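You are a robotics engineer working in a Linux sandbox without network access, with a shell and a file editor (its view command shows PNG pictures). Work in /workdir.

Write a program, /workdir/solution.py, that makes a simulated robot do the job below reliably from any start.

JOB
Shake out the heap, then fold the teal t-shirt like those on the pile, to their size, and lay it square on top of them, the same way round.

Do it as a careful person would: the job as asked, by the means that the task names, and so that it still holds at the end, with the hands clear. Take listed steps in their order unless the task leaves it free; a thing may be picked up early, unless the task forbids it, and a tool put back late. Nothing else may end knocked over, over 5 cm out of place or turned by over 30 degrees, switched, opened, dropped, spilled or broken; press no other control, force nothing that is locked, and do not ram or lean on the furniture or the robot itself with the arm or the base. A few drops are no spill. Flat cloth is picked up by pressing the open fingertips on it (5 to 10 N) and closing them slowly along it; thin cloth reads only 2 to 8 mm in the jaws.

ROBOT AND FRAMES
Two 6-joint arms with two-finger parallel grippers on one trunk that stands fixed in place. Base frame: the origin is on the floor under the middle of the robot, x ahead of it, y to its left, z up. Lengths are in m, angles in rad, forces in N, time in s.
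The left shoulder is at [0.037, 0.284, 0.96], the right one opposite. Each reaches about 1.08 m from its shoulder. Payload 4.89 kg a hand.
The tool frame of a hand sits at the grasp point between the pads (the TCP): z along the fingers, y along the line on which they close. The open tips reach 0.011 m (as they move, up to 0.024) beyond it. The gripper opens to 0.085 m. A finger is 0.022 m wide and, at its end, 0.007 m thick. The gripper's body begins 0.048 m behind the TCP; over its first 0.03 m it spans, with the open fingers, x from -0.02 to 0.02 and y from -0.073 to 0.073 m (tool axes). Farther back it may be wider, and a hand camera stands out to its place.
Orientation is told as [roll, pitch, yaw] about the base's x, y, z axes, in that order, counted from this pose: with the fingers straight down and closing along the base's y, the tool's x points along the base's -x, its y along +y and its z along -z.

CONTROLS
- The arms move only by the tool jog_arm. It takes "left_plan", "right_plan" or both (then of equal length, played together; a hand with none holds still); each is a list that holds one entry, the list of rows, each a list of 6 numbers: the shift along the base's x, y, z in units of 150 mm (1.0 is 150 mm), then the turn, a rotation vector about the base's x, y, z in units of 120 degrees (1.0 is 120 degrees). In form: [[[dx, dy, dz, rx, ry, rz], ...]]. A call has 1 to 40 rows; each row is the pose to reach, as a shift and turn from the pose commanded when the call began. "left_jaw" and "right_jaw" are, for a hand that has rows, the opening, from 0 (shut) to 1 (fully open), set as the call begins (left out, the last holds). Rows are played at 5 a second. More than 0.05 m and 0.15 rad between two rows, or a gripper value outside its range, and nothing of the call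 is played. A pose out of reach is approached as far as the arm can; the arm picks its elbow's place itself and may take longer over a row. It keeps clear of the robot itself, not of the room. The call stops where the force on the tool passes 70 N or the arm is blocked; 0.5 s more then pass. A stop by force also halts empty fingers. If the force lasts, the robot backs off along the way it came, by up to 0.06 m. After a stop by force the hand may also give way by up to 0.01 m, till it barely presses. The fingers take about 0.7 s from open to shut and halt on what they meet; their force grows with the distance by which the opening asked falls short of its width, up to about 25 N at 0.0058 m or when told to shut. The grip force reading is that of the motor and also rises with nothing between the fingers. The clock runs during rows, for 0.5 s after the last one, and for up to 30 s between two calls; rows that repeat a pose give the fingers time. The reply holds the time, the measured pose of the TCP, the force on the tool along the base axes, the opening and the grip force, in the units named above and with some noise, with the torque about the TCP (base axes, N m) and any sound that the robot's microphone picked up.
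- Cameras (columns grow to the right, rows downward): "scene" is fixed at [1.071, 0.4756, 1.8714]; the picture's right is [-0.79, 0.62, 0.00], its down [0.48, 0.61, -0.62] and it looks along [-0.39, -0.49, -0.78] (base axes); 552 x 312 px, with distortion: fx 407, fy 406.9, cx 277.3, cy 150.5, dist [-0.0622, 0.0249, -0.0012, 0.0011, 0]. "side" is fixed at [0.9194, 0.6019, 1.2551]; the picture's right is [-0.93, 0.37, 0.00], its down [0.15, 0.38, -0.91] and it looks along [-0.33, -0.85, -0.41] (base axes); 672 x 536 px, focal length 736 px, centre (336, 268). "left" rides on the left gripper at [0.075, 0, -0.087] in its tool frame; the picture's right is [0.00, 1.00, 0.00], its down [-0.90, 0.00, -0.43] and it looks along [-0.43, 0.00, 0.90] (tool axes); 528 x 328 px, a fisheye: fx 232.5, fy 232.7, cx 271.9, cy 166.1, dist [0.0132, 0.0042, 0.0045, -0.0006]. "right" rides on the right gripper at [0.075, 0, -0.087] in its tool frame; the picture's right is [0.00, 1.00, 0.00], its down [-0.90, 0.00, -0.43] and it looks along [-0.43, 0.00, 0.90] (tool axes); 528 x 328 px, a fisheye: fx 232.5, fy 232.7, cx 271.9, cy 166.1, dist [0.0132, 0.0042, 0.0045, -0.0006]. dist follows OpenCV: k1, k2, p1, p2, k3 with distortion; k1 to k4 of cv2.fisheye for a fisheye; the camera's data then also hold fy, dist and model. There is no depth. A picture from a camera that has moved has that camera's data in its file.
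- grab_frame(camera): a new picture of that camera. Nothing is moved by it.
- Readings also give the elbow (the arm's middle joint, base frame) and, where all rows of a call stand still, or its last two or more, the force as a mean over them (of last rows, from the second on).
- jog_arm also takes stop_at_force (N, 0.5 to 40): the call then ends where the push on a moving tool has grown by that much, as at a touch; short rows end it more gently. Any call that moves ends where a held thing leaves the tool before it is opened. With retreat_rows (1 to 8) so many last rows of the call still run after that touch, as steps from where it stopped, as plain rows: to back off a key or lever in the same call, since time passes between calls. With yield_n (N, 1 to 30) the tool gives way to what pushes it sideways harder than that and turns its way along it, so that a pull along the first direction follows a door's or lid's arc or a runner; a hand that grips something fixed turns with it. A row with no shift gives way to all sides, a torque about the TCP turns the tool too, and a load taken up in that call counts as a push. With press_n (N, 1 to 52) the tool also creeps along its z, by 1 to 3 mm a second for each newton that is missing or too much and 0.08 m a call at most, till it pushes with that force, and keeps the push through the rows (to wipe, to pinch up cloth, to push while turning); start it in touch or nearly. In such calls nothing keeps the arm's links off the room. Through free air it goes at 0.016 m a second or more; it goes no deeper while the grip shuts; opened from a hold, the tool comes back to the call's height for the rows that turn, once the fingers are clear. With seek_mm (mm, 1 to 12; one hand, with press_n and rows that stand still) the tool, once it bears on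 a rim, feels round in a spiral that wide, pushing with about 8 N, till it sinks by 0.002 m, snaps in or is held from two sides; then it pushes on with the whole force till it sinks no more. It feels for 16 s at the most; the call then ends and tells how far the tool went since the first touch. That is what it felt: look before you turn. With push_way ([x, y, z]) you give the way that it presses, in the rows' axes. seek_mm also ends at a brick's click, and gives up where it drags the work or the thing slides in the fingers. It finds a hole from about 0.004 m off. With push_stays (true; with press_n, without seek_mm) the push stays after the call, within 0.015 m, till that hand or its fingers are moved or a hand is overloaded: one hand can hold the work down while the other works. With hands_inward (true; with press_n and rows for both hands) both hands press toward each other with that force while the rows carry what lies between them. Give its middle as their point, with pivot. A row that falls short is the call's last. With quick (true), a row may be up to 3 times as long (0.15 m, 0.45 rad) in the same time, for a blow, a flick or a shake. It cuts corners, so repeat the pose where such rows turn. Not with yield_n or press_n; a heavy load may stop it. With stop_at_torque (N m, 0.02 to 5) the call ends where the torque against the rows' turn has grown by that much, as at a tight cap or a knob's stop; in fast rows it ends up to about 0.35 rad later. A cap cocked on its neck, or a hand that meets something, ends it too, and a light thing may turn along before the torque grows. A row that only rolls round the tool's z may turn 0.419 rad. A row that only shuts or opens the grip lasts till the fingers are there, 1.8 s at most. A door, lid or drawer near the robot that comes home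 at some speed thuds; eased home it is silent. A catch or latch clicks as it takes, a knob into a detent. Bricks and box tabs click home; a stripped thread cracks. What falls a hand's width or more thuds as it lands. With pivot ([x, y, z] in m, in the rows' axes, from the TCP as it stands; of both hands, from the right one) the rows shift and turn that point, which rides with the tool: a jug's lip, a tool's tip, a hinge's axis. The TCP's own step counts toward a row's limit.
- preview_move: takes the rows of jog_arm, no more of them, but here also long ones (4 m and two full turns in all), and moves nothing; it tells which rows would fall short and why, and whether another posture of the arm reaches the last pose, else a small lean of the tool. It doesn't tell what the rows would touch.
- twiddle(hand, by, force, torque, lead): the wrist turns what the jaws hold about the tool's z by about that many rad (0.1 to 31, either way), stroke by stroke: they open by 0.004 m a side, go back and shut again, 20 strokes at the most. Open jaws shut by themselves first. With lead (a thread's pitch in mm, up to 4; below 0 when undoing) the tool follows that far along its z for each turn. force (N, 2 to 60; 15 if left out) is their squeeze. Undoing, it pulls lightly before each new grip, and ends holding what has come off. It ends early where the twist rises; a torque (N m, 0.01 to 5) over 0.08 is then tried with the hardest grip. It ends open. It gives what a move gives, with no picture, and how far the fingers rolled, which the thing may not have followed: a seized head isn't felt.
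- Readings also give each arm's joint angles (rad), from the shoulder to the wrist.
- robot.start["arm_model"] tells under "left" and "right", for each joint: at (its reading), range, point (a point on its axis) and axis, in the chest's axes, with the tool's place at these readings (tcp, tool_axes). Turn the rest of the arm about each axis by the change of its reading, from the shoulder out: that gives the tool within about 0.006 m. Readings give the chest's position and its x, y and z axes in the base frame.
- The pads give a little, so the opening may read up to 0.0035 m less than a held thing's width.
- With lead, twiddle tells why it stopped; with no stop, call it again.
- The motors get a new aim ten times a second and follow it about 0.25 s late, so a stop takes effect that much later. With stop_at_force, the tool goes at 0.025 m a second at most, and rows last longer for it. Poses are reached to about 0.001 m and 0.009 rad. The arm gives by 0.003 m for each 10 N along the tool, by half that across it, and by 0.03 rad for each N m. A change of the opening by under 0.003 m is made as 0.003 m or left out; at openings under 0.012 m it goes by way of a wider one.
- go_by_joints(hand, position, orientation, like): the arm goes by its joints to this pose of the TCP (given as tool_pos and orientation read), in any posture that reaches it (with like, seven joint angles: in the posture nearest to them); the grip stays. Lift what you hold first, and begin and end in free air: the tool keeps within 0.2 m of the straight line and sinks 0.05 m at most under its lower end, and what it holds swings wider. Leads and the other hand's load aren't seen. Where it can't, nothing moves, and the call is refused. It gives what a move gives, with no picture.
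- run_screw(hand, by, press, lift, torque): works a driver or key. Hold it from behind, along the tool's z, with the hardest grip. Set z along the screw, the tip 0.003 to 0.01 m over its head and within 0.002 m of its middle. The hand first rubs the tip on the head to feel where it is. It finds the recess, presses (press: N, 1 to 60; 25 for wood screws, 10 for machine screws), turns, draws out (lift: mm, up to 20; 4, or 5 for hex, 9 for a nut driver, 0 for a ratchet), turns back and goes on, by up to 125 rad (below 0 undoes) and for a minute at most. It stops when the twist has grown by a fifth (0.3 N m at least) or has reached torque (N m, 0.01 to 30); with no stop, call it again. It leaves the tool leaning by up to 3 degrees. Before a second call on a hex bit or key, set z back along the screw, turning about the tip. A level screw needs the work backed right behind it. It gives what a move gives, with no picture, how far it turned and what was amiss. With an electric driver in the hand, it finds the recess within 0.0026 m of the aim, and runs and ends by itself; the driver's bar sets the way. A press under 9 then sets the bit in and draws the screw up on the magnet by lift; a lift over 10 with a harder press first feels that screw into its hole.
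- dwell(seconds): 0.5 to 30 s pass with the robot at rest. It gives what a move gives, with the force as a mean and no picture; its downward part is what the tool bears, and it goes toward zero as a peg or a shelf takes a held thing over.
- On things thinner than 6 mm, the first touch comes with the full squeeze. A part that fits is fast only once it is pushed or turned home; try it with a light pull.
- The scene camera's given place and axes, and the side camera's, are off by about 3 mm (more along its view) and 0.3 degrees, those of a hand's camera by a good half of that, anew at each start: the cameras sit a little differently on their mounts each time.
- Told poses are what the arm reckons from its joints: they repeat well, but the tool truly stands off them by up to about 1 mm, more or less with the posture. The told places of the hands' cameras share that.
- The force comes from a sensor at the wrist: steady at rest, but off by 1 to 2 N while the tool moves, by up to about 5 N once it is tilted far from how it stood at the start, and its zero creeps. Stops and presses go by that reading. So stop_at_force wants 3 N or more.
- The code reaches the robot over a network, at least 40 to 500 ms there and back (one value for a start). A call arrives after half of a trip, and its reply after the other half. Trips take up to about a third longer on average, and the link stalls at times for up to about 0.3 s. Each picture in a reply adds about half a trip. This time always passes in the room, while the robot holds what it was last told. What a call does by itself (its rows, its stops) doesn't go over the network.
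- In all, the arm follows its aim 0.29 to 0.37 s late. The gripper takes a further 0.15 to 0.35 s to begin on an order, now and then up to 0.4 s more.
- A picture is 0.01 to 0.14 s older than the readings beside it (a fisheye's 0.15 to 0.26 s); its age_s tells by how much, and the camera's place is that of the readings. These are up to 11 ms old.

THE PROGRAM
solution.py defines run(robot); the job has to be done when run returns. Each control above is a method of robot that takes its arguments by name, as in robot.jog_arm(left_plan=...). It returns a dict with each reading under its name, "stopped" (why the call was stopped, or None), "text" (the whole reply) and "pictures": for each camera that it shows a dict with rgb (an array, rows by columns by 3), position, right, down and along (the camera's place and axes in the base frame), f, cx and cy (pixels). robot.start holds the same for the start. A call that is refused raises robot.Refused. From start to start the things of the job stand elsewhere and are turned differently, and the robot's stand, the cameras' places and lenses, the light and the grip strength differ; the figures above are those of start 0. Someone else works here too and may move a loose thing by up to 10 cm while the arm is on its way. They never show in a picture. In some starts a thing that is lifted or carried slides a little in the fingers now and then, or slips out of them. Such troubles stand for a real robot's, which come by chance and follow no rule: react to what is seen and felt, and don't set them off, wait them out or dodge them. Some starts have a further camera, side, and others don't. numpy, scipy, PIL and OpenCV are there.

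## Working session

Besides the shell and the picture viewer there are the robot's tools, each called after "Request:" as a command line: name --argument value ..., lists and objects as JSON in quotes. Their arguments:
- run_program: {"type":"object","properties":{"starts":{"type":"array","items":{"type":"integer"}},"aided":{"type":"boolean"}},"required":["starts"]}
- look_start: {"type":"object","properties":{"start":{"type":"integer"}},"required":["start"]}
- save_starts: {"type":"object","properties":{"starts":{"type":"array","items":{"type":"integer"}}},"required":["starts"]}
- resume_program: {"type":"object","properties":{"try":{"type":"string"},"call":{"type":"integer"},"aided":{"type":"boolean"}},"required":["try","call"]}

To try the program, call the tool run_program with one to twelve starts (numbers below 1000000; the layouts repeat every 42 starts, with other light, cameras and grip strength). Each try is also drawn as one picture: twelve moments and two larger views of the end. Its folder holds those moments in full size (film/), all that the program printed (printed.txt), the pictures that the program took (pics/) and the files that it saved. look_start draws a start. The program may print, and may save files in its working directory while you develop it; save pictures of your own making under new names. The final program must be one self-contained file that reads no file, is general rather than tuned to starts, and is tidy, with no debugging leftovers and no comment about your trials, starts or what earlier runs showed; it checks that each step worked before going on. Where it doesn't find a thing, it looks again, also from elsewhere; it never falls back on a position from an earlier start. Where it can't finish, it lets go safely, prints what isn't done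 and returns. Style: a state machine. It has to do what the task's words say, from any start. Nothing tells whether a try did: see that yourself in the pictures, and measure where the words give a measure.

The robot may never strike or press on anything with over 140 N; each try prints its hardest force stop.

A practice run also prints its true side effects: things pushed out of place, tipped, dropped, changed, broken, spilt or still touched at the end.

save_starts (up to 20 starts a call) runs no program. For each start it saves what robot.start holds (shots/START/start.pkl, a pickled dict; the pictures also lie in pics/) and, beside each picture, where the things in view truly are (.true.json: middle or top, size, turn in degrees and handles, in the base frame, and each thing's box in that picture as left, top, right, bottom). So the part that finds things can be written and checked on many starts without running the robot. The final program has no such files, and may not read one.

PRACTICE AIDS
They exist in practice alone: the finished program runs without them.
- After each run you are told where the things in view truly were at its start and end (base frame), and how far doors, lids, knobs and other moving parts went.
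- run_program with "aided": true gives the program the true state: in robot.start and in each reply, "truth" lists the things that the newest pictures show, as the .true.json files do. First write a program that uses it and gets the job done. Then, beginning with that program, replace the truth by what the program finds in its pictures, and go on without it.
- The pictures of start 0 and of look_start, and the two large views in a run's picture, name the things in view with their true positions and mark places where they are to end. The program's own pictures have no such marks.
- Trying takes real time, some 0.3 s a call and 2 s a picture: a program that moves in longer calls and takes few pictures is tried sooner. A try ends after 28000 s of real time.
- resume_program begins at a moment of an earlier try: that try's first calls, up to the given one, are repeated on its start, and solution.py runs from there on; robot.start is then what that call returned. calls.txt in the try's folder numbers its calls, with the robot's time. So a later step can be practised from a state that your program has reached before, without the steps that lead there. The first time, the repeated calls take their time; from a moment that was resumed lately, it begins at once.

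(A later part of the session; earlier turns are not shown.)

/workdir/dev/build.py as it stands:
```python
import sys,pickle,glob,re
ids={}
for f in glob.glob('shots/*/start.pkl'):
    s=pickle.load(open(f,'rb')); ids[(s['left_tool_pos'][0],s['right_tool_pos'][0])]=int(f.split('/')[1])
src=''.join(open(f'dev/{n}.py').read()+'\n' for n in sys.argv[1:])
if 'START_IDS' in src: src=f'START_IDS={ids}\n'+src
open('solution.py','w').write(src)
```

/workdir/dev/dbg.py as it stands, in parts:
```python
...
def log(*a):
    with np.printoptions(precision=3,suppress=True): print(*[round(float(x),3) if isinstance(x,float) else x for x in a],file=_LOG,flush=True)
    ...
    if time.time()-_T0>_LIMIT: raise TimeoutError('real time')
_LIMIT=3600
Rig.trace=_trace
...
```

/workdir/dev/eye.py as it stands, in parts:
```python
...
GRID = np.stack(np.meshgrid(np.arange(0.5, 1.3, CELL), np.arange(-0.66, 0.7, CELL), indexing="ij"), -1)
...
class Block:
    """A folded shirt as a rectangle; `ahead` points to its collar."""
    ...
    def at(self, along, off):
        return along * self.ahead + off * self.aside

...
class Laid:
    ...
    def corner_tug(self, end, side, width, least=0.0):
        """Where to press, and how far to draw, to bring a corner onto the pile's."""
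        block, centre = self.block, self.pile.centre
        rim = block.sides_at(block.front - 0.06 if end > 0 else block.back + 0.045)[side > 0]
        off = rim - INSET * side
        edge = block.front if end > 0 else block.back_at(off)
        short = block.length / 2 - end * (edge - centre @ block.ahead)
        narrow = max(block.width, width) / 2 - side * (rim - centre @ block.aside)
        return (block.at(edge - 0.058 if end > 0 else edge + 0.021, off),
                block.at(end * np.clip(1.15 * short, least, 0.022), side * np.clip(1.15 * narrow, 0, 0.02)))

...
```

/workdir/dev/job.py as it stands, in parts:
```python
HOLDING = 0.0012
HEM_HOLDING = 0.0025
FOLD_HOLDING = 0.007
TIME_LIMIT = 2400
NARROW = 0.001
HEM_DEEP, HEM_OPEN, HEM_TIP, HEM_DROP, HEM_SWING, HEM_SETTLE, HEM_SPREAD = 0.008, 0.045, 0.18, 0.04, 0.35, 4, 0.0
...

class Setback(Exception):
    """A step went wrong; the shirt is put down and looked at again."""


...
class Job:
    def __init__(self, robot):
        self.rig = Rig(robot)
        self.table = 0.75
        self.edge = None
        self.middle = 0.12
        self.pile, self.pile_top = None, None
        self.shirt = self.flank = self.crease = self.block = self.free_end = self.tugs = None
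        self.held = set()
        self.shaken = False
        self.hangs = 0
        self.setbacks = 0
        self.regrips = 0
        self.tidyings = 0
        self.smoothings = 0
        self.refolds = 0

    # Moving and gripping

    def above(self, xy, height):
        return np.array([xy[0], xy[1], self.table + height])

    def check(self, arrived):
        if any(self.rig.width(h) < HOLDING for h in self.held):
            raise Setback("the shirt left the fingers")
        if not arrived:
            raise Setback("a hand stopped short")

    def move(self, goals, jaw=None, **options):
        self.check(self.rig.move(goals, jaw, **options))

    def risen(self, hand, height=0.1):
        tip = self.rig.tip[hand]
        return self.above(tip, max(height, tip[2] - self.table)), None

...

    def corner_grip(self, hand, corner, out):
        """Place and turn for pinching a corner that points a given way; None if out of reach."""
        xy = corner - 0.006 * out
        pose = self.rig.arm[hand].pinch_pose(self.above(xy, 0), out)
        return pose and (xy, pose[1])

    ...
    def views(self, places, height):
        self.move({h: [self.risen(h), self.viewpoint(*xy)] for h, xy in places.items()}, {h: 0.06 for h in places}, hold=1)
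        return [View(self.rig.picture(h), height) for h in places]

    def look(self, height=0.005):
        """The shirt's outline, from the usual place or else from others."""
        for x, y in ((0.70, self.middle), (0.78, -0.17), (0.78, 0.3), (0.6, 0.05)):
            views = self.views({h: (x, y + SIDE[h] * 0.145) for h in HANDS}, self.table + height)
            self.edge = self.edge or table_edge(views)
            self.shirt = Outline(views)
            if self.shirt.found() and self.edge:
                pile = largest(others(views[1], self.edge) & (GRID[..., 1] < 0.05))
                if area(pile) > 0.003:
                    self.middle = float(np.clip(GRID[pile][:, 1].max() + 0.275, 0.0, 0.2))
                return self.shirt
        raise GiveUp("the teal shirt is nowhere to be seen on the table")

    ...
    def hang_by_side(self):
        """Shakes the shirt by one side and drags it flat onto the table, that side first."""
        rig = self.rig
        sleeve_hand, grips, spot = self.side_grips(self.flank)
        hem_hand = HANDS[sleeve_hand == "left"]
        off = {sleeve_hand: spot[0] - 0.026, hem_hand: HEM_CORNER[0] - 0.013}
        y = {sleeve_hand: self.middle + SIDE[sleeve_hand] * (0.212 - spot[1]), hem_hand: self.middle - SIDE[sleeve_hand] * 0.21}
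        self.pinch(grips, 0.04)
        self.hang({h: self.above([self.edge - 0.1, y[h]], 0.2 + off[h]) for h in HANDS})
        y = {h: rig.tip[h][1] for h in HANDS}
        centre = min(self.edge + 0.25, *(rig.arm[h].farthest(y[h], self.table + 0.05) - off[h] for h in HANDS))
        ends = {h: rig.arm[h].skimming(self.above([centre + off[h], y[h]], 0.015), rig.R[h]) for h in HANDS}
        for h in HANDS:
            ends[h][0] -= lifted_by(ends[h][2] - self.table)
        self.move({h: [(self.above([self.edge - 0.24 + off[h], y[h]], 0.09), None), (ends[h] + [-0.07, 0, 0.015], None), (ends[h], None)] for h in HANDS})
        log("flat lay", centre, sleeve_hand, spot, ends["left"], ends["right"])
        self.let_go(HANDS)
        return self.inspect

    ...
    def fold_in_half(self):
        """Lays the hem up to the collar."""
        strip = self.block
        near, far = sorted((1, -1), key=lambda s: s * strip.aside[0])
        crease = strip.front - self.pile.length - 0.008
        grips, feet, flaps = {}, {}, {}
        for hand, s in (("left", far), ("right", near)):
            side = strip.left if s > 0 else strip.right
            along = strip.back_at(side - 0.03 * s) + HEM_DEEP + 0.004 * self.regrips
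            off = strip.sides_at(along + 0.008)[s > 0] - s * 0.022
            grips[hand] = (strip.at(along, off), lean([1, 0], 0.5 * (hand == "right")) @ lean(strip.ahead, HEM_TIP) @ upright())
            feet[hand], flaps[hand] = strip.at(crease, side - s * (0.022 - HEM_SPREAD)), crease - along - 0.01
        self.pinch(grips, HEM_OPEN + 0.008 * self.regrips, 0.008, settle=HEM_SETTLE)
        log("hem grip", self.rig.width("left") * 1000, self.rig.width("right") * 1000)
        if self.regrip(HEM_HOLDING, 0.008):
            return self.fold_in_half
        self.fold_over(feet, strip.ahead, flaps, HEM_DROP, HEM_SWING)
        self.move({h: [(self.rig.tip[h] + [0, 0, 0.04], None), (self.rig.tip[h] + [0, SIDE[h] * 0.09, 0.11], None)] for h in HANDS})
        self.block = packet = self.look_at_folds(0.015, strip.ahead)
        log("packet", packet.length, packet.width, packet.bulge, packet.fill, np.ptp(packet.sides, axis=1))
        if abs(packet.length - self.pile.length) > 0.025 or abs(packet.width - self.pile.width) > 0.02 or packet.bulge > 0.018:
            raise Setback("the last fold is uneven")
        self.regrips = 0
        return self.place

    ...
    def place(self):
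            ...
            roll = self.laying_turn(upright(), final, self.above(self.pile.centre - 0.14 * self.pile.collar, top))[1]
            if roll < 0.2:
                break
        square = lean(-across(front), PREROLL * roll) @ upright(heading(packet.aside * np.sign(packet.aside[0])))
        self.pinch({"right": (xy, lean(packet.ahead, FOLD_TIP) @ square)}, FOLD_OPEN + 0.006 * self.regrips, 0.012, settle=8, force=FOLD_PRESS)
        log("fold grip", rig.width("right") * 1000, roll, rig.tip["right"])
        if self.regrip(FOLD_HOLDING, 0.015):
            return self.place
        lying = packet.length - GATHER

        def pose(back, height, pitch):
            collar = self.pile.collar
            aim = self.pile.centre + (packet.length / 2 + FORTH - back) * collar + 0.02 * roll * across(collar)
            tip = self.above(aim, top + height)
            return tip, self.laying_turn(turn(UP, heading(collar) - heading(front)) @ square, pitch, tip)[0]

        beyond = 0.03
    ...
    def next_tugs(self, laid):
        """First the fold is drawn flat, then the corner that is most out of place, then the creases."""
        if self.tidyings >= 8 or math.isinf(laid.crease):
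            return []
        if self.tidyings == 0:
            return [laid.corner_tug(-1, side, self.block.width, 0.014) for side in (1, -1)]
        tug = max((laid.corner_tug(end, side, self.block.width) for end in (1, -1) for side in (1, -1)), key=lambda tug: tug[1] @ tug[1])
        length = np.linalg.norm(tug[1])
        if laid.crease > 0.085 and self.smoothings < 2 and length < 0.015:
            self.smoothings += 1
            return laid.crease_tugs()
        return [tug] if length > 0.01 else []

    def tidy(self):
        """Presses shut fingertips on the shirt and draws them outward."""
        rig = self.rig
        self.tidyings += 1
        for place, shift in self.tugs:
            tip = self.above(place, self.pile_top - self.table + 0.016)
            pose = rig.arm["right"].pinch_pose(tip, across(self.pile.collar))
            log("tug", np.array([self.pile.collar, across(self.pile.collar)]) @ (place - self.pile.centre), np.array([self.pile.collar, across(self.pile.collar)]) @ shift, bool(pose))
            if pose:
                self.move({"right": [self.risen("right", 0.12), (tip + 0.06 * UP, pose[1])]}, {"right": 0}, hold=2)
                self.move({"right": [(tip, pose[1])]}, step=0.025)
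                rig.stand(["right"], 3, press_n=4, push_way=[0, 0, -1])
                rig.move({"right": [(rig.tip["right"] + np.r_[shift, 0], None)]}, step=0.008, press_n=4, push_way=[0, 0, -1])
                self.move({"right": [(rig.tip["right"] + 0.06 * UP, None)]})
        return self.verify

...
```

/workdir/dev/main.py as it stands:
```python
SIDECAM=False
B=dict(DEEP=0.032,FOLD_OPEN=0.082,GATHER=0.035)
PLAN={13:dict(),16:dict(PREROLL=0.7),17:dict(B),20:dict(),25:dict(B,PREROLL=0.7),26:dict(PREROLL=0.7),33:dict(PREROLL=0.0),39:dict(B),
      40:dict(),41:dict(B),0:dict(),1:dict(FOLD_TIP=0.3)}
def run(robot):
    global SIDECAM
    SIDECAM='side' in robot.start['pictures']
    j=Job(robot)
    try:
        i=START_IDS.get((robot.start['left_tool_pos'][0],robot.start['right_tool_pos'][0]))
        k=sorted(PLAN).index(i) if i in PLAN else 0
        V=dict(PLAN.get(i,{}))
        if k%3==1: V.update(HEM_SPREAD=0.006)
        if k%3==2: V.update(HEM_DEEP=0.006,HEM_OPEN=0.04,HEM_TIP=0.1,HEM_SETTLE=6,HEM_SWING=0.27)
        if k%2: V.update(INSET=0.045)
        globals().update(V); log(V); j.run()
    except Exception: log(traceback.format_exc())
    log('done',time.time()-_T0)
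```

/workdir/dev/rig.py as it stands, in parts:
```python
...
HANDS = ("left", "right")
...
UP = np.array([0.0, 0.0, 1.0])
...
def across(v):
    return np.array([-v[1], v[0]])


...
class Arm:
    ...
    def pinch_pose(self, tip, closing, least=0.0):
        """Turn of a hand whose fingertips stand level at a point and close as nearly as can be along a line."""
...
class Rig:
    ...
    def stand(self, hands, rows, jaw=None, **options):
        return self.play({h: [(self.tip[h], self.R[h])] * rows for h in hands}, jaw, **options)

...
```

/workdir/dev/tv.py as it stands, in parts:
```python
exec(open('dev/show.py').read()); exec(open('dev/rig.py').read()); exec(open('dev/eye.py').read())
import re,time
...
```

View /workdir/view/t.png

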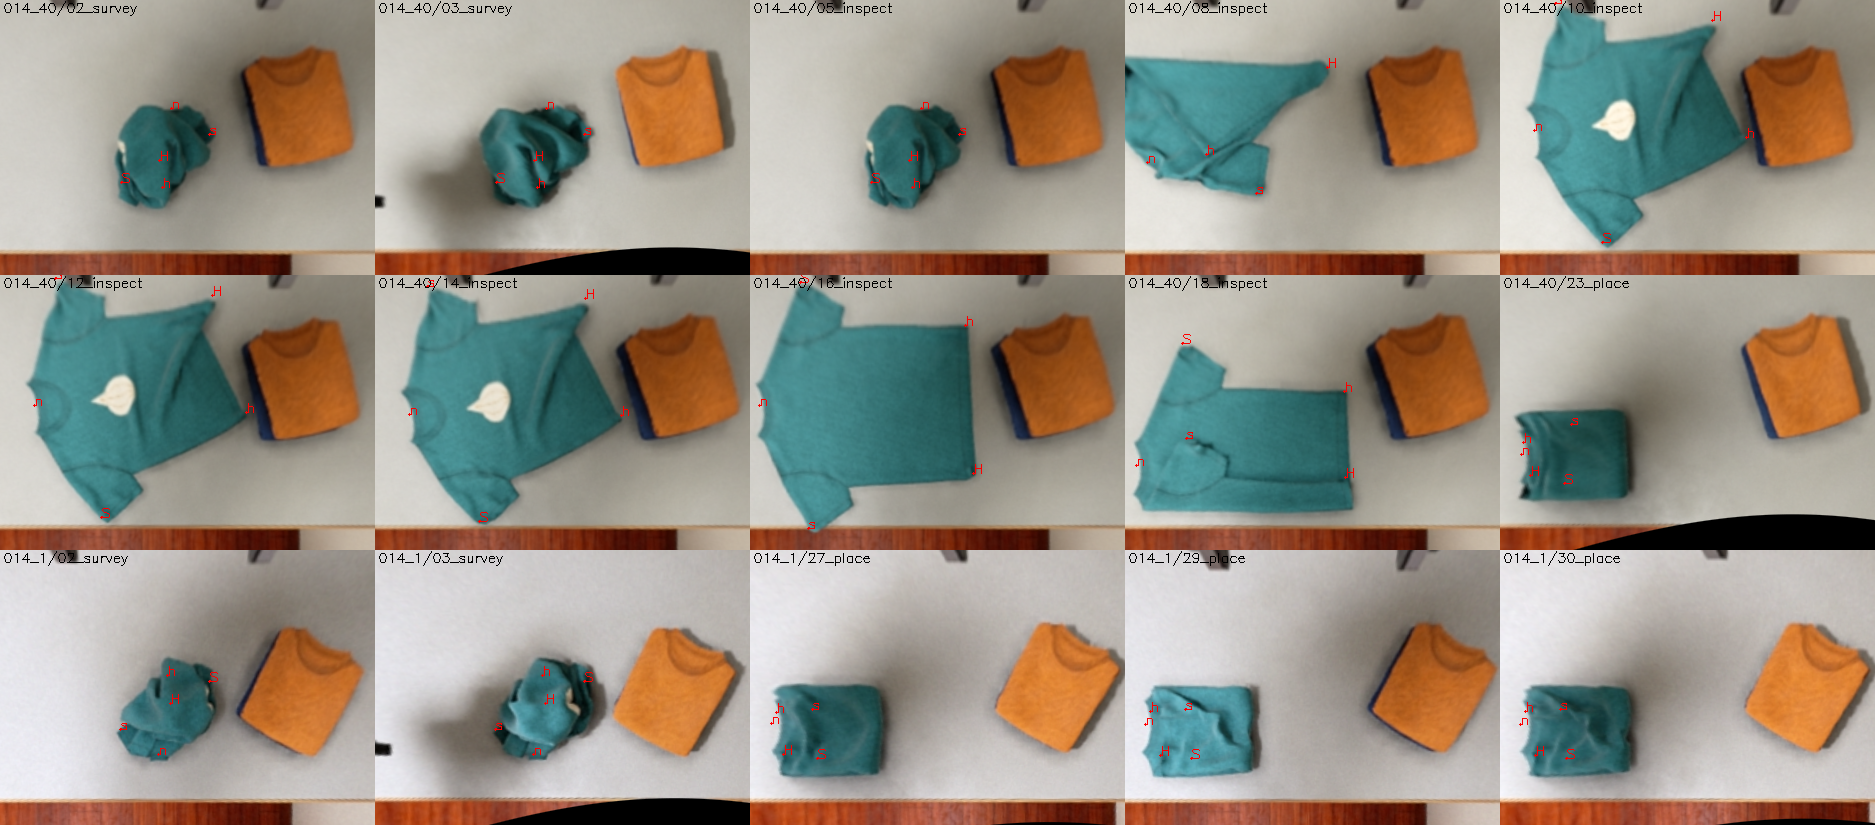

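```bash
cd /workdir && cp dev/job.py dev/job_014.py && python3 - <<'EOF'
s=open('dev/job.py').read()
def rep(a,b,n=1):
    global s
    assert s.count(a)>=1,a
    s=s.replace(a,b) if n==0 else s.replace(a,b,n)
a=s.index('NARROW = '); b=s.index('\n\nclass Setback')
s=s[:a]+'''NARROW = 0.005
HEM_DEEP, HEM_OPEN, HEM_TIP, HEM_DROP, HEM_SWING, HEM_SETTLE, HEM_SPREAD = 0.013, 0.052, 0.12, 0.04, 0.27, 6, 0.006
DEEP, FOLD_OPEN, FOLD_TIP, FOLD_PRESS = 0.024, 0.068, 0.12, 9
PREROLL, FORTH, GATHER = 0.6, 0.02, 0.028
INSET = 0.038
REFOLDS = 1
TUG_FORCE = 4
'''+s[b:]
rep('HEM_HOLDING = 0.0025','HEM_HOLDING = 0.0035')
rep('''        self.middle = 0.12
''','''        self.obstacle = None
        self.collar_left = False
''')
rep('''    # Moving and gripping

''','''    @property
    def middle(self):
        """The middle line of the place of work: clear of the pile, and with the hem within reach of both hands."""
        if self.obstacle is None:
            return 0.12
        room, least = (0.32, 0.125) if self.collar_left else (0.275, 0.0)
        return float(np.clip(self.obstacle[:, 1].max() + room, least, 0.2))

    # Moving and gripping

''')
rep('''                    self.middle = float(np.clip(GRID[pile][:, 1].max() + 0.275, 0.0, 0.2))
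''','''                    self.obstacle = GRID[pile]
''')
rep('''        """Place and turn for pinching a corner that points a given way; None if out of reach."""
        xy = corner - 0.006 * out
''','''        """Place and turn for pinching a corner that points a given way; None if out of reach or too near the pile."""
        xy = corner - 0.006 * out
        gap = self.gap_to_pile(xy)
        if np.linalg.norm(gap) < 0.032:
            return None
        if np.linalg.norm(gap) < 0.058:
            out = across(gap)
''')
rep('''    def corner_grip(self''','''    def gap_to_pile(self, xy):
        gaps = (self.pile.cells if self.obstacle is None else self.obstacle) - xy
        return gaps[np.argmin(np.linalg.norm(gaps, axis=1))]

    def corner_grip(self''')
rep('''        self.hangs = 0
        allowed = (shirt.points[:, 0] > self.edge + 0.002) & (np.linalg.norm(shirt.points - rig.arm["left"].base[:2], axis=1) < 0.99)
''','''        self.hangs, self.collar_left = 0, False
        allowed = (shirt.points[:, 0] > self.edge + 0.002) & (np.linalg.norm(shirt.points - rig.arm["left"].base[:2], axis=1) < 0.99)
        allowed &= [np.linalg.norm(self.gap_to_pile(point)) > 0.045 for point in shirt.points]
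''')
rep('''        hem_hand = HANDS[sleeve_hand == "left"]
        off =''','''        hem_hand = HANDS[sleeve_hand == "left"]
        self.collar_left = sleeve_hand == "left"
        off =''')
rep('0.008, settle=HEM_SETTLE)','0.008, settle=HEM_SETTLE, force=8)')
rep('lying = packet.length - GATHER','lying = packet.length - GATHER - 0.008 * self.regrips')
rep('self.tidyings >= 8','self.tidyings >= 7')
rep('press_n=4, push_way','press_n=TUG_FORCE, push_way',0)
open('dev/job.py','w').write(s)
s=open('dev/eye.py').read()
rep('short = block.length / 2 - end','short = (block.length + self.pile.length) / 4 - end')
open('dev/eye.py','w').write(s)
open('dev/main.py','w').write('''SIDECAM=False
def pats(j):
    global TUG_FORCE
    b=Block(j.shirt,j.pile.collar); rig=j.rig; rig.tag='pat'
    for al,of in ((b.back+0.016,0.055),(b.back+0.016,0),(b.back+0.016,-0.055),(b.back+0.11,0.05),(b.back+0.11,-0.05)):
        tip=j.above(b.at(al,b.middle+of),j.pile_top-j.table+0.012); R=rig.arm['right'].pinch_pose(tip,across(j.pile.collar))[1]
        j.move({'right':[j.risen('right',0.1),(tip+0.05*UP,R),(tip,R)]},{'right':0.02},step=0.03)
        rig.stand(['right'],5,press_n=10,push_way=[0,0,-1])
    j.views({"right":(j.pile.centre[0]-0.08,max(j.pile.centre[1],-0.33))},j.pile_top+0.012)
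def run(robot):
    global SIDECAM
    SIDECAM='side' in robot.start['pictures']
    j=Job(robot)
    try:
        k=int(round(abs(robot.start['left_tool_pos'][0])*1e4))
        V=dict(HEM_DEEP=0.018,HEM_OPEN=0.06) if k%2 else {}
        globals().update(V); log(V); j.run()
        if j.rig.last['t']<400 and not SIDECAM or k%3==0: pats(j)
    except Exception: log(traceback.format_exc())
    log('done',time.time()-_T0)
''')
EOF
sed -i 's/_LIMIT=3600/_LIMIT=5000/' dev/dbg.py; python3 dev/build.py rig dbg eye job main; timeout 500 python3 dev/dry4.py 2>&1 | cut -c1-200 | grep -v '^  File\|^done\|^$' | tail -32
```

```text
===== 0 1 (0.825, -0.406, 20)
call 1 t=0 spare 0.031 wall -0.515 gap 0.150 twist 0.39 [0.7  0.26 1.23] [ 0.7  -0.02  1.23]
survey 0;inspect 20;string_out 23;spread 42;inspect 59;hang_by_side 63;inspect 82;fold_side 87;inspect 99;fold_side 104;fold_in_half 117;place 133;place 147;place 162;verify 188;tidy 191;verify 207;ti
GiveUp: time ran out
===== 1 -1 (0.825, -0.406, 20)
call 48 t=117 spare 0.020 wall -0.362 gap 0.029 twist 0.48 [ 0.78 -0.08  0.77] [ 0.63 -0.08  0.77]
survey 0;inspect 20;string_out 23;spread 41;inspect 59;hang_by_side 63;inspect 82;fold_side 87;inspect 99;fold_side 103;fold_in_half 117;place 132;place 148;place 164;verify 193;tidy 196;verify 212;ti
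GiveUp: time ran out
===== 2 -1 (0.98, -0.3, 23)
call 48 t=117 spare 0.028 wall -0.358 gap 0.029 twist 0.47 [ 0.78 -0.06  0.77] [ 0.63 -0.06  0.77]
survey 0;inspect 20;string_out 24;spread 42;inspect 61;hang_by_side 64;inspect 83;fold_side 88;inspect 99;fold_side 103;fold_in_half 116;place 132;place 147;place 163;verify 192;tidy 196;verify 211;ti
GiveUp: time ran out
===== 7 1 (0.98, -0.34, -9)
call 48 t=118 spare 0.071 wall -0.370 gap 0.029 twist 0.78 [0.78 0.23 0.77] [0.63 0.23 0.77]
call 130 t=286 spare 0.013 wall -0.512 gap 0.205 twist 1.54 [0.62 0.35 1.15] [ 0.8  -0.07  0.83]
survey 0;inspect 20;string_out 23;spread 42;inspect 60;hang_by_side 64;inspect 83;fold_side 87;inspect 100;fold_side 104;fold_in_half 118;place 133;place 149;place 164;verify 192;tidy 196;verify 211;t
GiveUp: time ran out
===== 4 -1 (0.742, -0.305, 35)
call 48 t=116 spare 0.027 wall -0.355 gap 0.029 twist 0.46 [ 0.78 -0.05  0.77] [ 0.63 -0.05  0.77]
survey 0;inspect 20;string_out 23;spread 42;inspect 61;hang_by_side 64;inspect 83;fold_side 88;inspect 99;fold_side 103;fold_in_half 116;place 131;place 147;place 163;verify 190;tidy 195;verify 210;ti
GiveUp: time ran out
===== 9 1 (0.82, -0.297, -29)
call 47 t=117 spare 0.045 wall -0.339 gap 0.023 twist 0.84 [0.78 0.29 0.77] [0.63 0.29 0.77]
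survey 0;inspect 19;string_out 22;spread 40;inspect 59;hang_by_side 62;inspect 82;fold_side 86;inspect 99;fold_side 103;fold_in_half 117;place 132;place 148;place 163;verify 189;tidy 194;verify 209;ti
GiveUp: time ran out
```

```bash
cd /workdir; ls; ls dev; wc -l dev/*.py solution.py; cat dev/main.py; cat dev/dbg.py
```

```text
dev
pics
runs
shots
solution.py
start0
view
baked.py
base.py
build.py
cr.py
dbg.py
dry3.py
dry4.py
ds.pkl
ds.py
e1.py
e2.py
e3.py
ends.py
ends2.py
eye.py
eye_012.py
geo.py
hang.py
ins.py
job.py
job_008.py
job_009.py
job_012.py
job_013.py
job_014.py
kin.py
main.py
mkbase.py
mock.py
mont.py
piles.pkl
plan.py
rep.sh
rig.py
seg.py
show.py
sides.py
stages.py
sum.sh
tc.py
tp.py
tv.py
x1.py
xs.py
     2 dev/baked.py
    59 dev/base.py
     7 dev/build.py
    25 dev/cr.py
    21 dev/dbg.py
    20 dev/dry3.py
    52 dev/dry4.py
    13 dev/ds.py
    21 dev/e1.py
    57 dev/e2.py
   172 dev/e3.py
    11 dev/ends.py
    12 dev/ends2.py
   290 dev/eye.py
   226 dev/eye_012.py
    30 dev/geo.py
     8 dev/hang.py
    14 dev/ins.py
   568 dev/job.py
   441 dev/job_008.py
   469 dev/job_009.py
   491 dev/job_012.py
   548 dev/job_013.py
   547 dev/job_014.py
    13 dev/kin.py
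    20 dev/main.py
    13 dev/mkbase.py
    35 dev/mock.py
    12 dev/mont.py
     3 dev/plan.py
   210 dev/rig.py
     4 dev/seg.py
    26 dev/show.py
    13 dev/sides.py
    24 dev/stages.py
    10 dev/tc.py
    17 dev/tp.py
    21 dev/tv.py
    97 dev/x1.py
    17 dev/xs.py
  1114 solution.py
  5753 total
SIDECAM=False
def pats(j):
    global TUG_FORCE
    b=Block(j.shirt,j.pile.collar); rig=j.rig; rig.tag='pat'
    for al,of in ((b.back+0.016,0.055),(b.back+0.016,0),(b.back+0.016,-0.055),(b.back+0.11,0.05),(b.back+0.11,-0.05)):
        tip=j.above(b.at(al,b.middle+of),j.pile_top-j.table+0.012); R=rig.arm['right'].pinch_pose(tip,across(j.pile.collar))[1]
        j.move({'right':[j.risen('right',0.1),(tip+0.05*UP,R),(tip,R)]},{'right':0.02},step=0.03)
        rig.stand(['right'],5,press_n=10,push_way=[0,0,-1])
    j.views({"right":(j.pile.centre[0]-0.08,max(j.pile.centre[1],-0.33))},j.pile_top+0.012)
def run(robot):
    global SIDECAM
    SIDECAM='side' in robot.start['pictures']
    j=Job(robot)
    try:
        k=int(round(abs(robot.start['left_tool_pos'][0])*1e4))
        V=dict(HEM_DEEP=0.018,HEM_OPEN=0.06) if k%2 else {}
        globals().update(V); log(V); j.run()
        if j.rig.last['t']<400 and not SIDECAM or k%3==0: pats(j)
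    except Exception: log(traceback.format_exc())
    log('done',time.time()-_T0)
import pickle, time, traceback
_T0=time.time(); _LOG=open('log.txt','w')
def log(*a):
    with np.printoptions(precision=3,suppress=True): print(*[round(float(x),3) if isinstance(x,float) else x for x in a],file=_LOG,flush=True)
_N=[0,0]
def _trace(self,rows,args,astray):
    _N[1]+=1; r=self.last
    log(f"  #{_N[1]} t={r['t']:.1f} real={time.time()-_T0:.0f} n={len(args[next(iter(rows))+'_plan'][0])}",*[k for k in args if k[-4:] not in('plan',)],*[f"{h[0]}:{np.round(self.measured(h)[0],3)} w={r[h+'_grip_width']*1000:.1f} F={r[h+'_contact_force']}" for h in rows],('ASTRAY',astray,[self.tip[h] for h in astray]) if astray else '',('STOP '+r['stopped'][:90]) if r['stopped'] else '')
    if time.time()-_T0>_LIMIT: raise TimeoutError('real time')
_LIMIT=5000
Rig.trace=_trace
def _picture(self,camera,tag=''):
    r=self.robot.grab_frame(camera=camera); pic=r['pictures'][camera]; _N[0]+=1; _N[1]+=1
    pickle.dump(dict(pic,truth=r.get('truth'),tips={h:self.measured(h) for h in HANDS},t=self.last['t']),open(f"snap_{_N[0]:03d}_{camera}_{tag or getattr(self,'tag','')}.pkl",'wb'))
    for x in r.get('truth') or []:
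        if 'teal' in x['name']: self.truth=x; log('  snap',_N[0],camera,tag,x['own_corners'],x['neck'],x['lies_open'],x['top_z']); break
    else: log('  snap',_N[0],camera,tag or getattr(self,'tag',''))
    for x in r.get('truth') or []:
        if 'orange' in x['name']: self.pile=x
    return pic
Rig.picture=_picture
```

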